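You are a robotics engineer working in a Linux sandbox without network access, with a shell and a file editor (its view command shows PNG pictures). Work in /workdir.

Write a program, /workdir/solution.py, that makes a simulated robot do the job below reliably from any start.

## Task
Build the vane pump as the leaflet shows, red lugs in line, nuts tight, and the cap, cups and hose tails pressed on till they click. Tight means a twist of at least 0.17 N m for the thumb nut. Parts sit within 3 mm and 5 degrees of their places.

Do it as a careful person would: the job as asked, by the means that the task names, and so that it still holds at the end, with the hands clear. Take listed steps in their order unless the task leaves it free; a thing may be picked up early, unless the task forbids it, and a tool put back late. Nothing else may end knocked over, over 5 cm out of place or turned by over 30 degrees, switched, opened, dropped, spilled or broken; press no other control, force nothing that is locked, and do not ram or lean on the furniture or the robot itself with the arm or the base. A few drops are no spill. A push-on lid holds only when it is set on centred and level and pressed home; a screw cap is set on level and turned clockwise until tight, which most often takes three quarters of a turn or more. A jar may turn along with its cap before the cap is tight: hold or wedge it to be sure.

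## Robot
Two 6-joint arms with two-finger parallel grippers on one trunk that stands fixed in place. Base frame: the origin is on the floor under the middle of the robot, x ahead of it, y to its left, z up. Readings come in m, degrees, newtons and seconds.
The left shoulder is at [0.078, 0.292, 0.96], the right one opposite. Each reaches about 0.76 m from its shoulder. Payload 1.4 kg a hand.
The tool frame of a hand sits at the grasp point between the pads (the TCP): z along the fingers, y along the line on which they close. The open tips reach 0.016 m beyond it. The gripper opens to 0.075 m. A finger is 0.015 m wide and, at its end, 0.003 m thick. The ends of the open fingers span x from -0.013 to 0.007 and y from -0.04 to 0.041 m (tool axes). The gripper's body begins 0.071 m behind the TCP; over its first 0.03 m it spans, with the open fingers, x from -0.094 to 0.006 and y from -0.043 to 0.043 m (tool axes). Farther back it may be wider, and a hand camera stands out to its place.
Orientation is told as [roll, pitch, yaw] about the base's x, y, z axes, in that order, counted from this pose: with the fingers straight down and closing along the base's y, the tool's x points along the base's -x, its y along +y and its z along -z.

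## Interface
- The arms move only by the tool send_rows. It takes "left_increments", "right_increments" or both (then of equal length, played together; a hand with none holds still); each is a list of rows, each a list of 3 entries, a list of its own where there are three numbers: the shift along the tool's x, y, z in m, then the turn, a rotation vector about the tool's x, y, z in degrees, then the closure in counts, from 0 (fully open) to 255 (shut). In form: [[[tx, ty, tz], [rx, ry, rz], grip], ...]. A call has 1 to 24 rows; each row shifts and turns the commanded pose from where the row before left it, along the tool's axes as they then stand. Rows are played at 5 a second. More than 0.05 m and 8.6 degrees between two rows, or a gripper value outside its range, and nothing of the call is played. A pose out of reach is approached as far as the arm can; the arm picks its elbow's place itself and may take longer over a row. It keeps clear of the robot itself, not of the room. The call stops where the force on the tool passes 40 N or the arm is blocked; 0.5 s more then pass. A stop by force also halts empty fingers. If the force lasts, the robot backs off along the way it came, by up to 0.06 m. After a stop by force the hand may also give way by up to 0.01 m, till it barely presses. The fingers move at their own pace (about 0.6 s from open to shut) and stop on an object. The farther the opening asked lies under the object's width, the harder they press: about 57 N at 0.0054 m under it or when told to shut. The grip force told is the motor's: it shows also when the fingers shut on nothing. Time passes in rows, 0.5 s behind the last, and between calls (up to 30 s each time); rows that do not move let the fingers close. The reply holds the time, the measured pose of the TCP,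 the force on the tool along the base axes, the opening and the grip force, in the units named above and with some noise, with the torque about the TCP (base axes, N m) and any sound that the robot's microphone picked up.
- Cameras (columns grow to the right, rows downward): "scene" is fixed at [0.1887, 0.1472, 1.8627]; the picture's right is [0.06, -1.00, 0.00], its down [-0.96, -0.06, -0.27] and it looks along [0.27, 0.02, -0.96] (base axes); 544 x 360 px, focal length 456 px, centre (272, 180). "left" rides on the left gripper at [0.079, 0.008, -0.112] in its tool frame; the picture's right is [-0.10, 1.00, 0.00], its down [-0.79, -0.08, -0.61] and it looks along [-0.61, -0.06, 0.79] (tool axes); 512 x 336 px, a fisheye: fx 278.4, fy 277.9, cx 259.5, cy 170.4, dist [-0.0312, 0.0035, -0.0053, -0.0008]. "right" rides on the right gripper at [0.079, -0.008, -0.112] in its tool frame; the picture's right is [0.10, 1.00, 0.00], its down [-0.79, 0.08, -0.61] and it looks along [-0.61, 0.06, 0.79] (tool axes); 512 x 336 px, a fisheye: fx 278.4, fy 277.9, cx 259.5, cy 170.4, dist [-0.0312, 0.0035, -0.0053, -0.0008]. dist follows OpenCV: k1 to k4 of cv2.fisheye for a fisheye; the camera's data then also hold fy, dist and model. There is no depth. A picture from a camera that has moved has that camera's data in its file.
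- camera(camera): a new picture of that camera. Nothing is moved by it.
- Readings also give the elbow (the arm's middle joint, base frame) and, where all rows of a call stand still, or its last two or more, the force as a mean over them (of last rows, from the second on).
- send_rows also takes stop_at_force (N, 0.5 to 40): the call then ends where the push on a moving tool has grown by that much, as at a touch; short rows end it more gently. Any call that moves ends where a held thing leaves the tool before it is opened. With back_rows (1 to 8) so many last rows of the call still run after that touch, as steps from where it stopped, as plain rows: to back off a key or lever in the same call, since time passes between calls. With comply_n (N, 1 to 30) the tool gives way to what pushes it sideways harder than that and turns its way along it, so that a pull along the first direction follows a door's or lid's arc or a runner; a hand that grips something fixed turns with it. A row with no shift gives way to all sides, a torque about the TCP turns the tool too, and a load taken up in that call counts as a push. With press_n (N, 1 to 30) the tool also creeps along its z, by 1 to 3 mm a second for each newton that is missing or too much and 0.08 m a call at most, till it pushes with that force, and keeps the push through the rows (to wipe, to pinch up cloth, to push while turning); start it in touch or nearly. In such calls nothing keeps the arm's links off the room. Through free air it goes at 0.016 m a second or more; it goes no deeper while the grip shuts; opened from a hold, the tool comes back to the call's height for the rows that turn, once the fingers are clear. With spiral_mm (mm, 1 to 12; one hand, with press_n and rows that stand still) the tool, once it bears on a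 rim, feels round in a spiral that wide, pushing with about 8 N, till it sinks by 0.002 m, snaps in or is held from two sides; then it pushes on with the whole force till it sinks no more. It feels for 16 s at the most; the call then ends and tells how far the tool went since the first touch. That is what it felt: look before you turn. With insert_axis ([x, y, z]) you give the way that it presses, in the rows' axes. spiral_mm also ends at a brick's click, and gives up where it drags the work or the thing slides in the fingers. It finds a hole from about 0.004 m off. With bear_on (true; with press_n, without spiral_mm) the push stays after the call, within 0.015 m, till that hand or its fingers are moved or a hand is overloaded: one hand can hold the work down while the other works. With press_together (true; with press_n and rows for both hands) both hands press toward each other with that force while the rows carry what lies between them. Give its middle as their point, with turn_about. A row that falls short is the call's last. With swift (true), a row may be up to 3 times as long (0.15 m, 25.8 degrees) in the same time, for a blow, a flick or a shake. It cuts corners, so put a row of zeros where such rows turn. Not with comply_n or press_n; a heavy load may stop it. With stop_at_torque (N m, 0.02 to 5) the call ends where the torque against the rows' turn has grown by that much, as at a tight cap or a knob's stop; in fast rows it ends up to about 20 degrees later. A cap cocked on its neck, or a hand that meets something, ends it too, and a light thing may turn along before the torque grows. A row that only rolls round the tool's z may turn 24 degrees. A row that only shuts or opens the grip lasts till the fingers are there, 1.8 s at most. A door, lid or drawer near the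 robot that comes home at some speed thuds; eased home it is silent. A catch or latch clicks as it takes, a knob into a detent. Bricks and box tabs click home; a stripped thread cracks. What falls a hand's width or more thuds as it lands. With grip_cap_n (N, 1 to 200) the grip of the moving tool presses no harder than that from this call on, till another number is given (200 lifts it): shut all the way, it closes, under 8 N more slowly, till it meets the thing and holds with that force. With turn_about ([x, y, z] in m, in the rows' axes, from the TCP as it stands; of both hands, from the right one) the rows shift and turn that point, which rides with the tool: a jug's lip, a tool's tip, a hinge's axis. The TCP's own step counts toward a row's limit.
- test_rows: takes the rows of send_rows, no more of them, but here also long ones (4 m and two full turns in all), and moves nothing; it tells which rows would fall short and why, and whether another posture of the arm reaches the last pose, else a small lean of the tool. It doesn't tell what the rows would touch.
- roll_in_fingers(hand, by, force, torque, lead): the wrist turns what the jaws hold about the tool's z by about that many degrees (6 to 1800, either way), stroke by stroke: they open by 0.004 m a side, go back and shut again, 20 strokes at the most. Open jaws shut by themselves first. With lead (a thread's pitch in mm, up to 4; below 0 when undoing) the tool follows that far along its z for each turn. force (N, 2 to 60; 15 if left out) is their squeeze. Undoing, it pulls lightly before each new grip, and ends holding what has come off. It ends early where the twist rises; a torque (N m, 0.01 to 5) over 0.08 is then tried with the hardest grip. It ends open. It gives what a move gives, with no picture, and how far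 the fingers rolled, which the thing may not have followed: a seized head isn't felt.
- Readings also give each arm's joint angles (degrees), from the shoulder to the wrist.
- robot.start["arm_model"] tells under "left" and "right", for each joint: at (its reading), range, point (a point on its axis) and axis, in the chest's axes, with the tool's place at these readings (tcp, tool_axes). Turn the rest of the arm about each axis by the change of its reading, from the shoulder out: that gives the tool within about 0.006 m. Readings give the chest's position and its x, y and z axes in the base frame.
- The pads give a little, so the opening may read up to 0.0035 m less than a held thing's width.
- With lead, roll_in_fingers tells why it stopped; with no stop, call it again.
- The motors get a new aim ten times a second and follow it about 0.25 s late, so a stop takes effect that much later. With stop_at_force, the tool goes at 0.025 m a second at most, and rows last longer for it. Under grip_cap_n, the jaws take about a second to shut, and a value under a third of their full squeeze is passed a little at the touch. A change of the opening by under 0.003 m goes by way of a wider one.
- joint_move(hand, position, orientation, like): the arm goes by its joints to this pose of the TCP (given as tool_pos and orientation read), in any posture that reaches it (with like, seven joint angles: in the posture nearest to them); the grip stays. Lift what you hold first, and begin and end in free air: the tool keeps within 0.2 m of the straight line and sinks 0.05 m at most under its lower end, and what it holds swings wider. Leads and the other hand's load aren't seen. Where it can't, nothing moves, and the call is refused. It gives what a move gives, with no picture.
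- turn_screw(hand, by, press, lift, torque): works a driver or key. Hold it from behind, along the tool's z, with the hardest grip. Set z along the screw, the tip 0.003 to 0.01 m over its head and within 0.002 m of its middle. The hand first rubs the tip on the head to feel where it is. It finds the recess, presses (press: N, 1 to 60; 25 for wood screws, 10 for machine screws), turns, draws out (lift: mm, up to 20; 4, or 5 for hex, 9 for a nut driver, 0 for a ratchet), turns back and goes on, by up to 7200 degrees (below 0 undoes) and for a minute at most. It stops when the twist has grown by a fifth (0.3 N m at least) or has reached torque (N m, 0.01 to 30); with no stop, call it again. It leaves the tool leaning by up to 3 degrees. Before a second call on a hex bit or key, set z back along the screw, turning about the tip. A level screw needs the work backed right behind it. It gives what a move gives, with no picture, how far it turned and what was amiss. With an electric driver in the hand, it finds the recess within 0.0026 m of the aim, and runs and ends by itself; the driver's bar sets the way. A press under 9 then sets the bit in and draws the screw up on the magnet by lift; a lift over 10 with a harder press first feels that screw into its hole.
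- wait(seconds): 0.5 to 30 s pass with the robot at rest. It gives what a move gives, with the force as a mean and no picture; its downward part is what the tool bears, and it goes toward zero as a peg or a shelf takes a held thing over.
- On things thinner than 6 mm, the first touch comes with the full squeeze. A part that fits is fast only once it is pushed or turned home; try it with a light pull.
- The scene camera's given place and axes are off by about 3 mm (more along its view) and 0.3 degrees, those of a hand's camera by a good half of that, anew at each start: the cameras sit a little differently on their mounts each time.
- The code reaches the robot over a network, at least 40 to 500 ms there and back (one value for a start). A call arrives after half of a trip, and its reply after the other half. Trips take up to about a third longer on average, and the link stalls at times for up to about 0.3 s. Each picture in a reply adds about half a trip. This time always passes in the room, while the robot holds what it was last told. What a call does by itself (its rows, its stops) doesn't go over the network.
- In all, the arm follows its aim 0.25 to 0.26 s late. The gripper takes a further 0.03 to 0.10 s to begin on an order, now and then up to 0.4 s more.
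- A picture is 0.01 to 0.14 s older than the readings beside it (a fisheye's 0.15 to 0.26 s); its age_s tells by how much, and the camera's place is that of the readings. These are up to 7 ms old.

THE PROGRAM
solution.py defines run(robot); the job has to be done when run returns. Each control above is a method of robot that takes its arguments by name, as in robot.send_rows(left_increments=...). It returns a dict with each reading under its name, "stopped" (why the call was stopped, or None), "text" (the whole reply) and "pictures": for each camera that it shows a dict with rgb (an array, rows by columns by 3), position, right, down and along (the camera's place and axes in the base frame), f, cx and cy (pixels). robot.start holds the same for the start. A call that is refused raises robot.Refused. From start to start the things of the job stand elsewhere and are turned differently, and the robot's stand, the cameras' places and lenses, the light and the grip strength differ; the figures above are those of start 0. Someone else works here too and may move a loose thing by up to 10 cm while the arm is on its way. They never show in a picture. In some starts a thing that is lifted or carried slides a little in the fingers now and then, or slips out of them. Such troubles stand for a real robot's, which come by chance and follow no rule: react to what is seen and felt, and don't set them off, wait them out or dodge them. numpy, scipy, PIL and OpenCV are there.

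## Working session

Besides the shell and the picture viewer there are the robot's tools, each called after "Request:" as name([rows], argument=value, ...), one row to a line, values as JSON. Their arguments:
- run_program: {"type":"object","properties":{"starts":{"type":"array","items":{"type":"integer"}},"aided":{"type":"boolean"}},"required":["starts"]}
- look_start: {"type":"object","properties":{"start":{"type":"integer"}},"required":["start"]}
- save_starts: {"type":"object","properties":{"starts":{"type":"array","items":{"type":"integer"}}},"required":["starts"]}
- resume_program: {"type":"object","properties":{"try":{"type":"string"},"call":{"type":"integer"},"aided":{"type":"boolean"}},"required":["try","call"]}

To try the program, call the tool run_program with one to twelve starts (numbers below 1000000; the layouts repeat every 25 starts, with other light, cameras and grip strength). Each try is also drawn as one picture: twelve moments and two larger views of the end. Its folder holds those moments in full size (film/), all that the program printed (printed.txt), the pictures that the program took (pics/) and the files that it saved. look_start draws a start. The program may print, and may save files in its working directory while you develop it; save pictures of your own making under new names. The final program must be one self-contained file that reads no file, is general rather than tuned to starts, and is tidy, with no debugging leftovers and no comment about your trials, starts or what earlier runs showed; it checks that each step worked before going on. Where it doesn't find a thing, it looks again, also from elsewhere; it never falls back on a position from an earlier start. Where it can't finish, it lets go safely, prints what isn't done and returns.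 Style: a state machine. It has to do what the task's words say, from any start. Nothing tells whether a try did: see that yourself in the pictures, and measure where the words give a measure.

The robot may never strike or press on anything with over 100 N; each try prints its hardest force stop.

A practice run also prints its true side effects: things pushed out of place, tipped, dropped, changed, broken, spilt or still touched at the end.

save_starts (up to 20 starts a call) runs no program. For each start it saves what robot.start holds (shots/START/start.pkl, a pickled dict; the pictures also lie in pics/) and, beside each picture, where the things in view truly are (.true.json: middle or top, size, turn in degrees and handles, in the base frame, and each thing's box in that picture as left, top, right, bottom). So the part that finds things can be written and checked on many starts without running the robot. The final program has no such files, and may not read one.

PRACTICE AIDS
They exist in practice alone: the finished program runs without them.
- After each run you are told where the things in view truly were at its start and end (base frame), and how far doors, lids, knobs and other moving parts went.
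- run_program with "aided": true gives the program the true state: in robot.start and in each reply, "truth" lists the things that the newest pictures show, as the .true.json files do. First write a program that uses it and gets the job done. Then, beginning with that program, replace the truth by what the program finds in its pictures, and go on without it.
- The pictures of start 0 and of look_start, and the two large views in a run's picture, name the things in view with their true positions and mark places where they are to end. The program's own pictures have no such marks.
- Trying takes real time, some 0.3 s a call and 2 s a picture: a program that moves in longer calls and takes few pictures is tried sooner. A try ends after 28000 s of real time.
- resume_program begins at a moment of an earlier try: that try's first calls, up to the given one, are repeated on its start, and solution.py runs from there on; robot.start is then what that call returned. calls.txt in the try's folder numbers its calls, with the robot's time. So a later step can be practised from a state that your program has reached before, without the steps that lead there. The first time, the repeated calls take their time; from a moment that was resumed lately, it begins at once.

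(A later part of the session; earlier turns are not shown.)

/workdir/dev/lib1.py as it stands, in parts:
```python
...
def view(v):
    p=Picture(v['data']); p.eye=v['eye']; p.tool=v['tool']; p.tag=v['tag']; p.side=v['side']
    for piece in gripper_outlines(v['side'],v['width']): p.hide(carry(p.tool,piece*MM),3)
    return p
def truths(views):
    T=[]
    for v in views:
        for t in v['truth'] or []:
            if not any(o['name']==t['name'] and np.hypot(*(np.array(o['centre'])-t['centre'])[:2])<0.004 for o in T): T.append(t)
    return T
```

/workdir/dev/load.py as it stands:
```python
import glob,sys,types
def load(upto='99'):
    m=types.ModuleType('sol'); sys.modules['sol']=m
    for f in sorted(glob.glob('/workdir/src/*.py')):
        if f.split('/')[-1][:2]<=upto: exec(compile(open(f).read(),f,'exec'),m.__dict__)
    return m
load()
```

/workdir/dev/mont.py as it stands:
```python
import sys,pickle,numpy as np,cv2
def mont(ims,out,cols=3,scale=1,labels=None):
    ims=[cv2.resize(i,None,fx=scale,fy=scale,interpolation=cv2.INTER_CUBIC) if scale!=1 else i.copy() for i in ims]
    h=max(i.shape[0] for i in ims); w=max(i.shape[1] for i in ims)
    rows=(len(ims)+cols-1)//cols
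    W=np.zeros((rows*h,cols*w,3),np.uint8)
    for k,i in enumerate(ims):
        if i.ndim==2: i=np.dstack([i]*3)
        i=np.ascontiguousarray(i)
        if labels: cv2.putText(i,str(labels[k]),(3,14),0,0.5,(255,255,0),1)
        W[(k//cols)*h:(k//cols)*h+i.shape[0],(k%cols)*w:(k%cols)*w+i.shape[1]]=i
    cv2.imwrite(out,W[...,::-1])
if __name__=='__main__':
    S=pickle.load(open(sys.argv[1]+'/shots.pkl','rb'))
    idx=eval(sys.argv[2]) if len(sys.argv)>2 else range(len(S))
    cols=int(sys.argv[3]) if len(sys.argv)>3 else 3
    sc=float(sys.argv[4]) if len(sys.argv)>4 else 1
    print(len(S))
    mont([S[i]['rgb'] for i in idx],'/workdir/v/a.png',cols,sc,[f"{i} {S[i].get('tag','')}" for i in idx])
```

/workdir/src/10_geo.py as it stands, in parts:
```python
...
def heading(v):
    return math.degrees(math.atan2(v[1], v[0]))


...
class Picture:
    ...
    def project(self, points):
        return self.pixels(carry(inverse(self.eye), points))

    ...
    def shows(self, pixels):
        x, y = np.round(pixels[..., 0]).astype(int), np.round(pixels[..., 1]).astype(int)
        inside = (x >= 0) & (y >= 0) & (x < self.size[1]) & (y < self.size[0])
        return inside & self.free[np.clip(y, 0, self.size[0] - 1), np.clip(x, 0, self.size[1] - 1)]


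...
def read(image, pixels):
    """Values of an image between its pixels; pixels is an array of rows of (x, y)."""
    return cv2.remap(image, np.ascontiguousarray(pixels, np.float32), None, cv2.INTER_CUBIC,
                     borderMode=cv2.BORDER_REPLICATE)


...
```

Request:
run_program(starts=[14,15,16,17,18,19,20,21,22,23,24], aided=true)

```text
start 14: the program ran to its end; ended at 74 s after 43 calls; force stops 0; side effects: none; picture: runs/015_start14/film.png
truly, at the start (base frame, m): slotted rotor middle [0.619, 0.081, 0.755], turned -173.0 degrees; cylinder ring middle [0.53, 0.211, 0.755], turned -90.0 degrees; end plate middle [0.604, 0.345, 0.75], turned -20.0 degrees; carbon vane middle [0.358, 0.252, 0.763], turned 30.0 degrees; carbon vane middle [0.374, 0.225, 0.763], turned 30.0 degrees; carbon vane middle [0.391, 0.197, 0.763], turned 30.0 degrees; carbon vane middle [0.407, 0.17, 0.763], turned 30.0 degrees; dowel pin middle [0.523, -0.356, 0.758], turned 85.0 degrees; dowel pin middle [0.413, -0.148, 0.754], turned 39.0 degrees; ball bearing middle [0.344, 0.078, 0.744], turned 177.0 degrees; felt filter middle [0.613, -0.119, 0.753], turned 101.0 degrees; felt filter middle [0.607, -0.012, 0.753], turned -136.0 degrees; thumb nut middle [0.343, -0.065, 0.752], turned 67.0 degrees; thumb nut middle [0.545, -0.254, 0.769], turned -174.0 degrees; thumb nut middle [0.345, -0.386, 0.752], turned 30.0 degrees; blue hose tail middle [0.391, 0.034, 0.761], turned -88.0 degrees
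truly, at the end (base frame, m): slotted rotor middle [0.619, 0.081, 0.755], turned -173.0 degrees; cylinder ring middle [0.53, 0.211, 0.755], turned -90.0 degrees; end plate middle [0.604, 0.345, 0.75], turned -20.0 degrees; carbon vane middle [0.358, 0.252, 0.763], turned 30.0 degrees; carbon vane middle [0.374, 0.225, 0.763], turned 30.0 degrees; carbon vane middle [0.391, 0.197, 0.763], turned 30.0 degrees; carbon vane middle [0.407, 0.17, 0.763], turned 30.0 degrees; dowel pin middle [0.523, -0.356, 0.758], turned 85.0 degrees; dowel pin middle [0.413, -0.148, 0.754], turned 39.0 degrees; ball bearing middle [0.344, 0.078, 0.744], turned 177.0 degrees; felt filter middle [0.613, -0.119, 0.753], turned 101.0 degrees; felt filter middle [0.607, -0.012, 0.753], turned -136.0 degrees; thumb nut middle [0.343, -0.065, 0.752], turned 67.0 degrees; thumb nut middle [0.545, -0.254, 0.769], turned -174.0 degrees; thumb nut middle [0.345, -0.386, 0.752], turned 30.0 degrees; blue hose tail middle [0.391, 0.034, 0.761], turned -88.0 degrees

start 15: the program ran to its end; ended at 72 s after 43 calls; force stops 0; side effects: none; picture: runs/015_start15/film.png
truly, at the start (base frame, m): slotted rotor middle [0.666, 0.287, 0.755], turned -81.0 degrees; cylinder ring middle [0.296, 0.011, 0.755], turned -24.0 degrees; end plate middle [0.499, 0.163, 0.75], turned -63.0 degrees; carbon vane middle [0.342, 0.216, 0.763], turned -23.0 degrees; carbon vane middle [0.329, 0.187, 0.763], turned -23.0 degrees; carbon vane middle [0.317, 0.157, 0.763], turned -23.0 degrees; carbon vane middle [0.305, 0.128, 0.763], turned -23.0 degrees; dowel pin middle [0.258, -0.088, 0.754], turned -8.0 degrees; ball bearing middle [0.249, -0.339, 0.744], turned -80.0 degrees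; felt filter middle [0.529, -0.35, 0.753], turned 25.0 degrees; felt filter middle [0.518, -0.464, 0.753], turned -55.0 degrees; thumb nut middle [0.581, -0.142, 0.752], turned 65.0 degrees; thumb nut middle [0.601, -0.383, 0.752], turned -139.0 degrees; thumb nut middle [0.445, -0.213, 0.752], turned 102.0 degrees; blue hose tail middle [0.241, -0.276, 0.761], turned 57.0 degrees; red hose tail middle [0.575, -0.194, 0.761], turned -41.0 degrees
truly, at the end (base frame, m): slotted rotor middle [0.666, 0.287, 0.755], turned -81.0 degrees; cylinder ring middle [0.296, 0.011, 0.755], turned -24.0 degrees; end plate middle [0.499, 0.163, 0.75], turned -63.0 degrees; carbon vane middle [0.342, 0.216, 0.763], turned -23.0 degrees; carbon vane middle [0.329, 0.187, 0.763], turned -23.0 degrees; carbon vane middle [0.317, 0.157, 0.763], turned -23.0 degrees; carbon vane middle [0.305, 0.128, 0.763], turned -23.0 degrees; dowel pin middle [0.567, -0.262, 0.754], turned -86.0 degrees; dowel pin middle [0.258, -0.088, 0.754], turned -8.0 degrees; ball bearing middle [0.249, -0.339, 0.744], turned -80.0 degrees; felt filter middle [0.529, -0.35, 0.753], turned 25.0 degrees; felt filter middle [0.518, -0.464, 0.753], turned -55.0 degrees; thumb nut middle [0.581, -0.142, 0.752], turned 65.0 degrees; thumb nut middle [0.601, -0.383, 0.752], turned -139.0 degrees; thumb nut middle [0.445, -0.213, 0.752], turned 102.0 degrees; blue hose tail middle [0.241, -0.276, 0.761], turned 57.0 degrees

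start 16: the program ran to its end; ended at 80 s after 43 calls; force stops 0; side effects: none; picture: runs/015_start16/film.png
truly, at the start (base frame, m): slotted rotor middle [0.418, 0.094, 0.755], turned 154.0 degrees; cylinder ring middle [0.588, 0.167, 0.755], turned -9.0 degrees; end plate middle [0.577, 0.32, 0.75], turned 25.0 degrees; carbon vane middle [0.353, 0.279, 0.763], turned 16.0 degrees; carbon vane middle [0.362, 0.248, 0.763], turned 16.0 degrees; carbon vane middle [0.371, 0.217, 0.763], turned 16.0 degrees; carbon vane middle [0.379, 0.186, 0.763], turned 16.0 degrees; ball bearing middle [0.677, -0.396, 0.744], turned -91.0 degrees; felt filter middle [0.343, -0.374, 0.753], turned 165.0 degrees; felt filter middle [0.778, -0.425, 0.753], turned -128.0 degrees; thumb nut middle [0.387, -0.292, 0.752], turned -78.0 degrees; thumb nut middle [0.401, -0.053, 0.752], turned 120.0 degrees; thumb nut middle [0.425, -0.243, 0.769], turned -112.0 degrees; blue hose tail middle [0.423, -0.131, 0.761], turned -59.0 degrees; red hose tail middle [0.58, -0.26, 0.761], turned -87.0 degrees; bearing cap middle [0.72, -0.244, 0.757], turned -174.0 degrees
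truly, at the end (base frame, m): slotted rotor middle [0.418, 0.094, 0.755], turned 154.0 degrees; cylinder ring middle [0.588, 0.167, 0.755], turned -9.0 degrees; end plate middle [0.577, 0.32, 0.75], turned 25.0 degrees; carbon vane middle [0.353, 0.279, 0.763], turned 16.0 degrees; carbon vane middle [0.362, 0.248, 0.763], turned 16.0 degrees; carbon vane middle [0.371, 0.217, 0.763], turned 16.0 degrees; carbon vane middle [0.379, 0.186, 0.763], turned 16.0 degrees; dowel pin middle [0.562, -0.215, 0.754], turned -157.0 degrees; ball bearing middle [0.677, -0.396, 0.744], turned -91.0 degrees; felt filter middle [0.343, -0.374, 0.753], turned 165.0 degrees; felt filter middle [0.778, -0.425, 0.753], turned -128.0 degrees; thumb nut middle [0.387, -0.292, 0.752], turned -78.0 degrees; thumb nut middle [0.401, -0.053, 0.752], turned 120.0 degrees; thumb nut middle [0.425, -0.243, 0.769], turned -112.0 degrees; blue hose tail middle [0.423, -0.131, 0.761], turned -59.0 degrees; red hose tail middle [0.58, -0.26, 0.761], turned -87.0 degrees

start 17: the program ran to its end; ended at 69 s after 43 calls; force stops 0; side effects: none; picture: runs/015_start17/film.png
truly, at the start (base frame, m): slotted rotor middle [0.41, 0.178, 0.755], turned 55.0 degrees; cylinder ring middle [0.538, 0.201, 0.755], turned -113.0 degrees; end plate middle [0.66, 0.392, 0.75], turned -90.0 degrees; carbon vane middle [0.416, 0.404, 0.763], turned 31.0 degrees; carbon vane middle [0.432, 0.377, 0.763], turned 31.0 degrees; carbon vane middle [0.448, 0.349, 0.763], turned 31.0 degrees; carbon vane middle [0.464, 0.321, 0.763], turned 31.0 degrees; dowel pin middle [0.404, 0.033, 0.754], turned 42.0 degrees; dowel pin middle [0.344, 0.074, 0.754], turned -128.0 degrees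; ball bearing middle [0.586, -0.207, 0.744], turned 20.0 degrees; felt filter middle [0.636, -0.181, 0.753], turned -157.0 degrees; felt filter middle [0.322, -0.146, 0.753], turned 42.0 degrees; thumb nut middle [0.325, -0.054, 0.752], turned 44.0 degrees; thumb nut middle [0.632, -0.396, 0.752], turned 112.0 degrees; thumb nut middle [0.373, -0.385, 0.752], turned 24.0 degrees; blue hose tail middle [0.519, -0.193, 0.761], turned 172.0 degrees
truly, at the end (base frame, m): slotted rotor middle [0.41, 0.178, 0.755], turned 55.0 degrees; cylinder ring middle [0.538, 0.201, 0.755], turned -113.0 degrees; end plate middle [0.66, 0.392, 0.75], turned -90.0 degrees; carbon vane middle [0.416, 0.404, 0.763], turned 31.0 degrees; carbon vane middle [0.432, 0.377, 0.763], turned 31.0 degrees; carbon vane middle [0.448, 0.349, 0.763], turned 31.0 degrees; carbon vane middle [0.464, 0.321, 0.763], turned 31.0 degrees; dowel pin middle [0.404, 0.033, 0.754], turned 42.0 degrees; dowel pin middle [0.344, 0.074, 0.754], turned -128.0 degrees; ball bearing middle [0.586, -0.207, 0.744], turned 20.0 degrees; felt filter middle [0.636, -0.181, 0.753], turned -157.0 degrees; felt filter middle [0.322, -0.146, 0.753], turned 42.0 degrees; thumb nut middle [0.325, -0.054, 0.752], turned 44.0 degrees; thumb nut middle [0.632, -0.396, 0.752], turned 112.0 degrees; thumb nut middle [0.373, -0.385, 0.752], turned 24.0 degrees; blue hose tail middle [0.519, -0.193, 0.761], turned 172.0 degrees

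start 18: the program ran to its end; ended at 84 s after 43 calls; force stops 0; side effects: none; picture: runs/015_start18/film.png
truly, at the start (base frame, m): slotted rotor middle [0.273, 0.117, 0.755], turned -138.0 degrees; cylinder ring middle [0.482, 0.154, 0.755], turned -79.0 degrees; end plate middle [0.547, 0.295, 0.75], turned 70.0 degrees; carbon vane middle [0.437, 0.362, 0.763], turned -21.0 degrees; carbon vane middle [0.426, 0.332, 0.763], turned -21.0 degrees; carbon vane middle [0.414, 0.302, 0.763], turned -21.0 degrees; carbon vane middle [0.403, 0.273, 0.763], turned -21.0 degrees; dowel pin middle [0.247, -0.127, 0.754], turned -65.0 degrees; dowel pin middle [0.256, -0.198, 0.754], turned 133.0 degrees; ball bearing middle [0.629, -0.364, 0.744], turned 1.0 degrees; felt filter middle [0.621, -0.05, 0.753], turned 140.0 degrees; felt filter middle [0.604, -0.098, 0.753], turned -22.0 degrees; thumb nut middle [0.254, -0.384, 0.752], turned -12.0 degrees; thumb nut middle [0.394, -0.405, 0.769], turned -66.0 degrees; thumb nut middle [0.596, -0.458, 0.752], turned -22.0 degrees; blue hose tail middle [0.472, -0.486, 0.761], turned -6.0 degrees
truly, at the end (base frame, m): slotted rotor middle [0.273, 0.117, 0.755], turned -138.0 degrees; cylinder ring middle [0.482, 0.154, 0.755], turned -79.0 degrees; end plate middle [0.547, 0.295, 0.75], turned 70.0 degrees; carbon vane middle [0.437, 0.362, 0.763], turned -21.0 degrees; carbon vane middle [0.426, 0.332, 0.763], turned -21.0 degrees; carbon vane middle [0.414, 0.302, 0.763], turned -21.0 degrees; carbon vane middle [0.403, 0.273, 0.763], turned -21.0 degrees; dowel pin middle [0.247, -0.127, 0.754], turned -65.0 degrees; dowel pin middle [0.256, -0.198, 0.754], turned 133.0 degrees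; ball bearing middle [0.629, -0.364, 0.744], turned 1.0 degrees; felt filter middle [0.621, -0.05, 0.753], turned 140.0 degrees; felt filter middle [0.604, -0.098, 0.753], turned -22.0 degrees; thumb nut middle [0.254, -0.384, 0.752], turned -12.0 degrees; thumb nut middle [0.394, -0.405, 0.769], turned -66.0 degrees; thumb nut middle [0.596, -0.458, 0.752], turned -22.0 degrees; blue hose tail middle [0.472, -0.486, 0.761], turned -6.0 degrees

start 19: the program ran to its end; ended at 77 s after 43 calls; force stops 0; side effects: none; picture: runs/015_start19/film.png
truly, at the start (base frame, m): slotted rotor middle [0.611, 0.123, 0.755], turned -110.0 degrees; cylinder ring middle [0.342, 0.118, 0.755], turned 111.0 degrees; end plate middle [0.568, 0.37, 0.75], turned -62.0 degrees; carbon vane middle [0.442, 0.431, 0.763], turned -19.0 degrees; carbon vane middle [0.431, 0.401, 0.763], turned -19.0 degrees; carbon vane middle [0.42, 0.371, 0.763], turned -19.0 degrees; carbon vane middle [0.41, 0.341, 0.763], turned -19.0 degrees; dowel pin middle [0.611, -0.224, 0.754], turned 103.0 degrees; dowel pin middle [0.501, -0.112, 0.754], turned -88.0 degrees; ball bearing middle [0.514, -0.242, 0.744], turned -112.0 degrees; felt filter middle [0.588, -0.063, 0.753], turned 18.0 degrees; felt filter middle [0.612, -0.181, 0.753], turned -36.0 degrees; thumb nut middle [0.646, -0.274, 0.752], turned -94.0 degrees; thumb nut middle [0.325, -0.061, 0.752], turned 117.0 degrees; thumb nut middle [0.405, -0.244, 0.769], turned 47.0 degrees; blue hose tail middle [0.325, 0.0, 0.761], turned 146.0 degrees
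truly, at the end (base frame, m): slotted rotor middle [0.611, 0.123, 0.755], turned -110.0 degrees; cylinder ring middle [0.342, 0.118, 0.755], turned 111.0 degrees; end plate middle [0.568, 0.37, 0.75], turned -62.0 degrees; carbon vane middle [0.442, 0.431, 0.763], turned -19.0 degrees; carbon vane middle [0.431, 0.401, 0.763], turned -19.0 degrees; carbon vane middle [0.42, 0.371, 0.763], turned -19.0 degrees; carbon vane middle [0.41, 0.341, 0.763], turned -19.0 degrees; dowel pin middle [0.611, -0.224, 0.754], turned 103.0 degrees; dowel pin middle [0.501, -0.112, 0.754], turned -88.0 degrees; ball bearing middle [0.514, -0.242, 0.744], turned -112.0 degrees; felt filter middle [0.588, -0.063, 0.753], turned 18.0 degrees; felt filter middle [0.612, -0.181, 0.753], turned -36.0 degrees; thumb nut middle [0.646, -0.274, 0.752], turned -94.0 degrees; thumb nut middle [0.325, -0.061, 0.752], turned 117.0 degrees; thumb nut middle [0.405, -0.244, 0.769], turned 47.0 degrees; blue hose tail middle [0.325, 0.0, 0.761], turned 146.0 degrees

start 20: the program ran to its end; ended at 74 s after 43 calls; force stops 0; side effects: none; picture: runs/015_start20/film.png
truly, at the start (base frame, m): slotted rotor middle [0.431, 0.186, 0.755], turned -7.0 degrees; cylinder ring middle [0.543, 0.207, 0.755], turned -90.0 degrees; end plate middle [0.577, 0.399, 0.75], turned 180.0 degrees; carbon vane middle [0.3, 0.327, 0.763], turned 27.0 degrees; carbon vane middle [0.315, 0.299, 0.763], turned 27.0 degrees; carbon vane middle [0.329, 0.27, 0.763], turned 27.0 degrees; carbon vane middle [0.344, 0.242, 0.763], turned 27.0 degrees; dowel pin middle [0.538, -0.241, 0.754], turned -80.0 degrees; dowel pin middle [0.278, -0.314, 0.754], turned -105.0 degrees; ball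 bearing middle [0.32, -0.028, 0.744], turned 12.0 degrees; felt filter middle [0.651, -0.152, 0.753], turned 162.0 degrees; felt filter middle [0.351, 0.025, 0.753], turned -24.0 degrees; thumb nut middle [0.53, -0.197, 0.752], turned -54.0 degrees; thumb nut middle [0.432, -0.227, 0.769], turned 24.0 degrees; thumb nut middle [0.293, -0.148, 0.752], turned -117.0 degrees; blue hose tail middle [0.657, -0.071, 0.761], turned 95.0 degrees
truly, at the end (base frame, m): slotted rotor middle [0.431, 0.186, 0.755], turned -7.0 degrees; cylinder ring middle [0.543, 0.207, 0.755], turned -90.0 degrees; end plate middle [0.577, 0.399, 0.75], turned 180.0 degrees; carbon vane middle [0.3, 0.327, 0.763], turned 27.0 degrees; carbon vane middle [0.315, 0.299, 0.763], turned 27.0 degrees; carbon vane middle [0.329, 0.27, 0.763], turned 27.0 degrees; carbon vane middle [0.344, 0.242, 0.763], turned 27.0 degrees; dowel pin middle [0.538, -0.241, 0.754], turned -80.0 degrees; dowel pin middle [0.278, -0.314, 0.754], turned -105.0 degrees; ball bearing middle [0.32, -0.028, 0.744], turned 12.0 degrees; felt filter middle [0.651, -0.152, 0.753], turned 162.0 degrees; felt filter middle [0.351, 0.025, 0.753], turned -24.0 degrees; thumb nut middle [0.53, -0.197, 0.752], turned -54.0 degrees; thumb nut middle [0.432, -0.227, 0.769], turned 24.0 degrees; thumb nut middle [0.293, -0.148, 0.752], turned -117.0 degrees; blue hose tail middle [0.657, -0.071, 0.761], turned 95.0 degrees

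start 21: the program ran to its end; ended at 75 s after 43 calls; force stops 0; side effects: none; picture: runs/015_start21/film.png
truly, at the start (base frame, m): slotted rotor middle [0.302, -0.022, 0.755], turned -81.0 degrees; cylinder ring middle [0.504, 0.246, 0.755], turned 70.0 degrees; end plate middle [0.471, 0.421, 0.75], turned 111.0 degrees; carbon vane middle [0.306, 0.421, 0.763], turned -2.0 degrees; carbon vane middle [0.305, 0.389, 0.763], turned -2.0 degrees; carbon vane middle [0.303, 0.357, 0.763], turned -2.0 degrees; carbon vane middle [0.302, 0.325, 0.763], turned -2.0 degrees; ball bearing middle [0.25, -0.294, 0.744], turned 21.0 degrees; felt filter middle [0.251, -0.128, 0.753], turned 59.0 degrees; felt filter middle [0.309, -0.38, 0.753], turned -70.0 degrees; thumb nut middle [0.262, -0.209, 0.752], turned 109.0 degrees; thumb nut middle [0.596, -0.365, 0.752], turned 136.0 degrees; thumb nut middle [0.611, -0.287, 0.752], turned -83.0 degrees; blue hose tail middle [0.594, 0.037, 0.761], turned 133.0 degrees; red hose tail middle [0.481, -0.206, 0.761], turned 29.0 degrees; bearing cap middle [0.298, 0.094, 0.757], turned -43.0 degrees
truly, at the end (base frame, m): slotted rotor middle [0.302, -0.022, 0.755], turned -81.0 degrees; cylinder ring middle [0.504, 0.246, 0.755], turned 70.0 degrees; end plate middle [0.471, 0.421, 0.75], turned 111.0 degrees; carbon vane middle [0.306, 0.421, 0.763], turned -2.0 degrees; carbon vane middle [0.305, 0.389, 0.763], turned -2.0 degrees; carbon vane middle [0.303, 0.357, 0.763], turned -2.0 degrees; carbon vane middle [0.302, 0.325, 0.763], turned -2.0 degrees; dowel pin middle [0.62, -0.138, 0.754], turned -70.0 degrees; dowel pin middle [0.615, -0.071, 0.754], turned -143.0 degrees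; ball bearing middle [0.25, -0.294, 0.744], turned 21.0 degrees; felt filter middle [0.251, -0.128, 0.753], turned 59.0 degrees; felt filter middle [0.309, -0.38, 0.753], turned -70.0 degrees; thumb nut middle [0.262, -0.209, 0.752], turned 109.0 degrees; thumb nut middle [0.596, -0.365, 0.752], turned 136.0 degrees; thumb nut middle [0.611, -0.287, 0.752], turned -83.0 degrees; blue hose tail middle [0.594, 0.037, 0.761], turned 133.0 degrees

start 22: the program ran to its end; ended at 76 s after 43 calls; force stops 0; side effects: none; picture: runs/015_start22/film.png
truly, at the start (base frame, m): slotted rotor middle [0.417, 0.218, 0.755], turned -109.0 degrees; cylinder ring middle [0.576, 0.307, 0.755], turned -89.0 degrees; end plate middle [0.667, 0.485, 0.75], turned -29.0 degrees; carbon vane middle [0.472, 0.486, 0.763], turned -24.0 degrees; carbon vane middle [0.458, 0.457, 0.763], turned -24.0 degrees; carbon vane middle [0.445, 0.427, 0.763], turned -24.0 degrees; carbon vane middle [0.432, 0.398, 0.763], turned -24.0 degrees; ball bearing middle [0.349, 0.023, 0.744], turned -102.0 degrees; felt filter middle [0.696, 0.086, 0.753], turned -85.0 degrees; felt filter middle [0.705, -0.278, 0.753], turned 173.0 degrees; thumb nut middle [0.678, 0.019, 0.752], turned -132.0 degrees; thumb nut middle [0.46, -0.293, 0.752], turned -65.0 degrees; thumb nut middle [0.395, -0.051, 0.752], turned 95.0 degrees; blue hose tail middle [0.358, 0.071, 0.761], turned 123.0 degrees; red hose tail middle [0.427, 0.021, 0.761], turned 145.0 degrees; bearing cap middle [0.358, -0.126, 0.757], turned -128.0 degrees
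truly, at the end (base frame, m): slotted rotor middle [0.417, 0.218, 0.755], turned -109.0 degrees; cylinder ring middle [0.576, 0.307, 0.755], turned -89.0 degrees; end plate middle [0.667, 0.485, 0.75], turned -29.0 degrees; carbon vane middle [0.472, 0.486, 0.763], turned -24.0 degrees; carbon vane middle [0.458, 0.457, 0.763], turned -24.0 degrees; carbon vane middle [0.445, 0.427, 0.763], turned -24.0 degrees; carbon vane middle [0.432, 0.398, 0.763], turned -24.0 degrees; dowel pin middle [0.641, -0.168, 0.754], turned 90.0 degrees; dowel pin middle [0.688, -0.163, 0.754], turned -92.0 degrees; ball bearing middle [0.349, 0.023, 0.744], turned -102.0 degrees; felt filter middle [0.696, 0.086, 0.753], turned -85.0 degrees; felt filter middle [0.705, -0.278, 0.753], turned 173.0 degrees; thumb nut middle [0.678, 0.019, 0.752], turned -132.0 degrees; thumb nut middle [0.46, -0.293, 0.752], turned -65.0 degrees; thumb nut middle [0.395, -0.051, 0.752], turned 95.0 degrees; blue hose tail middle [0.358, 0.071, 0.761], turned 123.0 degrees

start 23: the program ran to its end; ended at 77 s after 43 calls; force stops 0; side effects: none; picture: runs/015_start23/film.png
truly, at the start (base frame, m): slotted rotor middle [0.319, 0.173, 0.755], turned -5.0 degrees; cylinder ring middle [0.504, 0.204, 0.755], turned 86.0 degrees; end plate middle [0.662, 0.345, 0.75], turned -47.0 degrees; carbon vane middle [0.507, 0.4, 0.763], turned -38.0 degrees; carbon vane middle [0.487, 0.375, 0.763], turned -38.0 degrees; carbon vane middle [0.467, 0.35, 0.763], turned -38.0 degrees; carbon vane middle [0.448, 0.325, 0.763], turned -38.0 degrees; dowel pin middle [0.365, 0.078, 0.754], turned -177.0 degrees; dowel pin middle [0.517, -0.315, 0.754], turned 128.0 degrees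; ball bearing middle [0.306, -0.064, 0.744], turned -156.0 degrees; felt filter middle [0.606, -0.452, 0.753], turned 23.0 degrees; felt filter middle [0.302, -0.118, 0.753], turned -171.0 degrees; thumb nut middle [0.475, -0.168, 0.752], turned 172.0 degrees; thumb nut middle [0.393, -0.108, 0.752], turned 0.0 degrees; thumb nut middle [0.437, -0.417, 0.752], turned 80.0 degrees; blue hose tail middle [0.379, -0.028, 0.761], turned -96.0 degrees
truly, at the end (base frame, m): slotted rotor middle [0.319, 0.173, 0.755], turned -5.0 degrees; cylinder ring middle [0.504, 0.204, 0.755], turned 86.0 degrees; end plate middle [0.662, 0.345, 0.75], turned -47.0 degrees; carbon vane middle [0.507, 0.4, 0.763], turned -38.0 degrees; carbon vane middle [0.487, 0.375, 0.763], turned -38.0 degrees; carbon vane middle [0.467, 0.35, 0.763], turned -38.0 degrees; carbon vane middle [0.448, 0.325, 0.763], turned -38.0 degrees; dowel pin middle [0.365, 0.078, 0.754], turned -177.0 degrees; dowel pin middle [0.517, -0.315, 0.754], turned 128.0 degrees; ball bearing middle [0.306, -0.064, 0.744], turned -156.0 degrees; felt filter middle [0.606, -0.452, 0.753], turned 23.0 degrees; felt filter middle [0.302, -0.118, 0.753], turned -171.0 degrees; thumb nut middle [0.475, -0.168, 0.752], turned 172.0 degrees; thumb nut middle [0.393, -0.108, 0.752], turned 0.0 degrees; thumb nut middle [0.437, -0.417, 0.752], turned 80.0 degrees; blue hose tail middle [0.379, -0.028, 0.761], turned -96.0 degrees

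start 24: the program ran to its end; ended at 81 s after 43 calls; force stops 0; side effects: none; picture: runs/015_start24/film.png
truly, at the start (base frame, m): slotted rotor middle [0.344, 0.262, 0.755], turned 12.0 degrees; cylinder ring middle [0.449, 0.346, 0.755], turned 175.0 degrees; end plate middle [0.462, 0.485, 0.75], turned 109.0 degrees; carbon vane middle [0.274, 0.351, 0.763], turned -5.0 degrees; carbon vane middle [0.272, 0.319, 0.763], turned -5.0 degrees; carbon vane middle [0.269, 0.287, 0.763], turned -5.0 degrees; carbon vane middle [0.266, 0.255, 0.763], turned -5.0 degrees; dowel pin middle [0.302, 0.138, 0.754], turned -31.0 degrees; dowel pin middle [0.477, -0.101, 0.754], turned 84.0 degrees; ball bearing middle [0.265, -0.027, 0.744], turned -145.0 degrees; felt filter middle [0.24, -0.162, 0.753], turned -31.0 degrees; felt filter middle [0.685, -0.139, 0.753], turned 112.0 degrees; thumb nut middle [0.64, -0.144, 0.752], turned -165.0 degrees; thumb nut middle [0.32, 0.002, 0.752], turned 123.0 degrees; thumb nut middle [0.595, -0.308, 0.752], turned 10.0 degrees; blue hose tail middle [0.574, 0.07, 0.761], turned 112.0 degrees
truly, at the end (base frame, m): slotted rotor middle [0.344, 0.262, 0.755], turned 12.0 degrees; cylinder ring middle [0.449, 0.346, 0.755], turned 175.0 degrees; end plate middle [0.462, 0.485, 0.75], turned 109.0 degrees; carbon vane middle [0.274, 0.351, 0.763], turned -5.0 degrees; carbon vane middle [0.272, 0.319, 0.763], turned -5.0 degrees; carbon vane middle [0.269, 0.287, 0.763], turned -5.0 degrees; carbon vane middle [0.266, 0.255, 0.763], turned -5.0 degrees; dowel pin middle [0.302, 0.138, 0.754], turned -31.0 degrees; dowel pin middle [0.477, -0.101, 0.754], turned 84.0 degrees; ball bearing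 middle [0.265, -0.027, 0.744], turned -145.0 degrees; felt filter middle [0.24, -0.162, 0.753], turned -31.0 degrees; felt filter middle [0.685, -0.139, 0.753], turned 112.0 degrees; thumb nut middle [0.64, -0.144, 0.752], turned -165.0 degrees; thumb nut middle [0.32, 0.002, 0.752], turned 123.0 degrees; thumb nut middle [0.595, -0.308, 0.752], turned 10.0 degrees; blue hose tail middle [0.574, 0.07, 0.761], turned 112.0 degrees
```

```bash
cd /workdir
cat > dev/ds.py <<'E'
from lib1 import *
from mont import mont
def path(s): return '/workdir/runs/%s_start%d'%('013' if s<2 else '014' if s<14 else '015',s)
def get(s):
    D=pickle.load(open(path(s)+'/data.pkl','rb')); D['pics']=[view(v) for v in D['views']]; D['T']=truths(D['views']); return D
def ortho(pics,k=2):
    G=np.stack(np.meshgrid(np.arange(0.88,0.16,-k*MM),np.arange(0.72,-0.62,-k*MM),[TABLE+.004],indexing='ij'),-1)[:,:,0]
    best=np.full(G.shape[:2],-1.); im=np.zeros((*G.shape[:2],3),np.uint8)
    for p in pics:
        px=p.project(G); d=p.eye[:3,3]-G; q=np.where(p.shows(px),d[...,2]/np.linalg.norm(d,axis=-1),-2); m=q>best; im[m]=read(p.rgb,px)[m]; best[m]=q[m]
    return im
if __name__=='__main__':
    ims=[];idx=eval(sys.argv[1]) if 0 else None
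    import sys
    idx=eval(sys.argv[1])
    for s in idx: ims.append(ortho(get(s)['pics'][:12]))
    mont(ims,'/workdir/v/a.png',3,1,list(idx))
E
cd dev; python3 - <<'E'
from ds import *
import re
E=[]
for s in range(25):
    t=open(path(s)+'/log.txt').read().split('\n'); R=np.array([[float(x) for x in re.findall(r'-?\d+\.?\d*',l)] for l in t if l.startswith('  cal')])
    D=pickle.load(open(path(s)+'/data.pkl','rb')); E+=D['errors']
    print(s,t[0][11:15],len(R),'minsup %.2f'%R[:,0].min(),'last6 rms',np.sqrt((R[-6:,2:]**2).mean(0)).round(1),D['pump'][:2,3].round(3),round(heading(D['pump'][:,0]),1))
print(np.mean(E,0),np.std(E,0))
E
python3 ds.py "range(0,12)"
```

```text
0 0.72 10 minsup 0.72 last6 rms [0.3 0.3 0.1 1.1 1.6 1.8] [0.55 0.09] -0.5
1 0.59 10 minsup 0.65 last6 rms [0.2 0.3 0.1 1.9 2.4 2.2] [0.54 0.06] 1.5
2 0.76 11 minsup 0.71 last6 rms [0.2 0.4 0.1 1.  1.  1.5] [0.5  0.09] -0.4
3 0.81 11 minsup 0.73 last6 rms [0.2 0.3 0.1 0.9 1.4 1.5] [ 0.45 -0.05] 0.8
4 0.81 11 minsup 0.28 last6 rms [0.2 1.1 0.5 3.8 1.  3.7] [ 0.55 -0.07] -1.4
5 0.80 11 minsup 0.77 last6 rms [0.1 0.2 0.1 1.  1.7 1.5] [ 0.45 -0.05] 0.6
6 0.69 10 minsup 0.67 last6 rms [0.3 0.3 0.2 1.3 2.  1. ] [0.54 0.04] -1.0
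7 0.77 11 minsup 0.73 last6 rms [0.1 0.2 0.1 1.  1.4 0.9] [0.51 0.01] 0.9
8 0.84 12 minsup 0.71 last6 rms [0.2 0.3 0.1 0.9 1.1 1.2] [0.45 0.  ] 1.5
9 0.19 12 minsup 0.13 last6 rms [ 2.7  6.3  5.1 10.3 16.3  9.7] [0.46 0.1 ] 100.1
10 0.66 11 minsup 0.65 last6 rms [0.3 0.5 0.1 1.3 1.3 2.2] [0.44 0.1 ] 1.0
11 0.81 11 minsup 0.70 last6 rms [0.2 0.3 0.2 1.  1.2 1.5] [0.45 0.1 ] 0.1
12 0.71 12 minsup 0.71 last6 rms [0.3 0.4 0.1 1.1 1.7 1.3] [0.49 0.09] -0.5
13 0.78 11 minsup 0.69 last6 rms [0.2 0.3 0.2 1.1 1.4 1.5] [0.45 0.1 ] 0.6
14 0.72 11 minsup 0.72 last6 rms [0.3 0.4 0.1 1.3 1.8 1.4] [ 0.49 -0.01] -1.3
15 0.77 11 minsup 0.68 last6 rms [0.2 0.3 0.1 0.8 1.9 1.8] [ 0.45 -0.05] 1.2
16 0.85 11 minsup 0.75 last6 rms [0.2 0.1 0.1 0.7 1.3 1.4] [ 0.55 -0.05] 0.5
17 0.71 9 minsup 0.69 last6 rms [0.4 0.2 0.1 1.2 1.7 1. ] [ 0.5 -0. ] 0.6
18 0.80 12 minsup 0.76 last6 rms [0.2 0.3 0.1 1.6 1.7 1.6] [ 0.44 -0.07] -1.0
19 0.71 12 minsup 0.72 last6 rms [0.2 0.3 0.1 1.4 1.3 1.3] [0.49 0.1 ] 0.3
20 0.79 11 minsup 0.30 last6 rms [0.5 0.4 0.3 1.3 2.  1.4] [ 0.49 -0.01] -1.4
21 0.75 10 minsup 0.72 last6 rms [0.2 0.2 0.1 0.7 0.9 0.6] [0.46 0.05] 0.7
22 0.72 10 minsup 0.73 last6 rms [0.2 0.3 0.2 1.1 1.8 1.4] [0.55 0.11] 1.3
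23 0.42 10 minsup 0.66 last6 rms [0.2 0.4 0.1 1.1 2.1 1.7] [0.5  0.01] 1.4
24 0.81 11 minsup 0.75 last6 rms [0.4 0.5 0.1 1.1 1.9 1.1] [0.44 0.09] -0.7
[ 0.07 -0.37 -0.31  0.42  0.16 -0.73  0.53  0.84  1.  ] [1.09 0.25 0.31 1.87 1.47 1.72 0.13 0.14 0.08]
```

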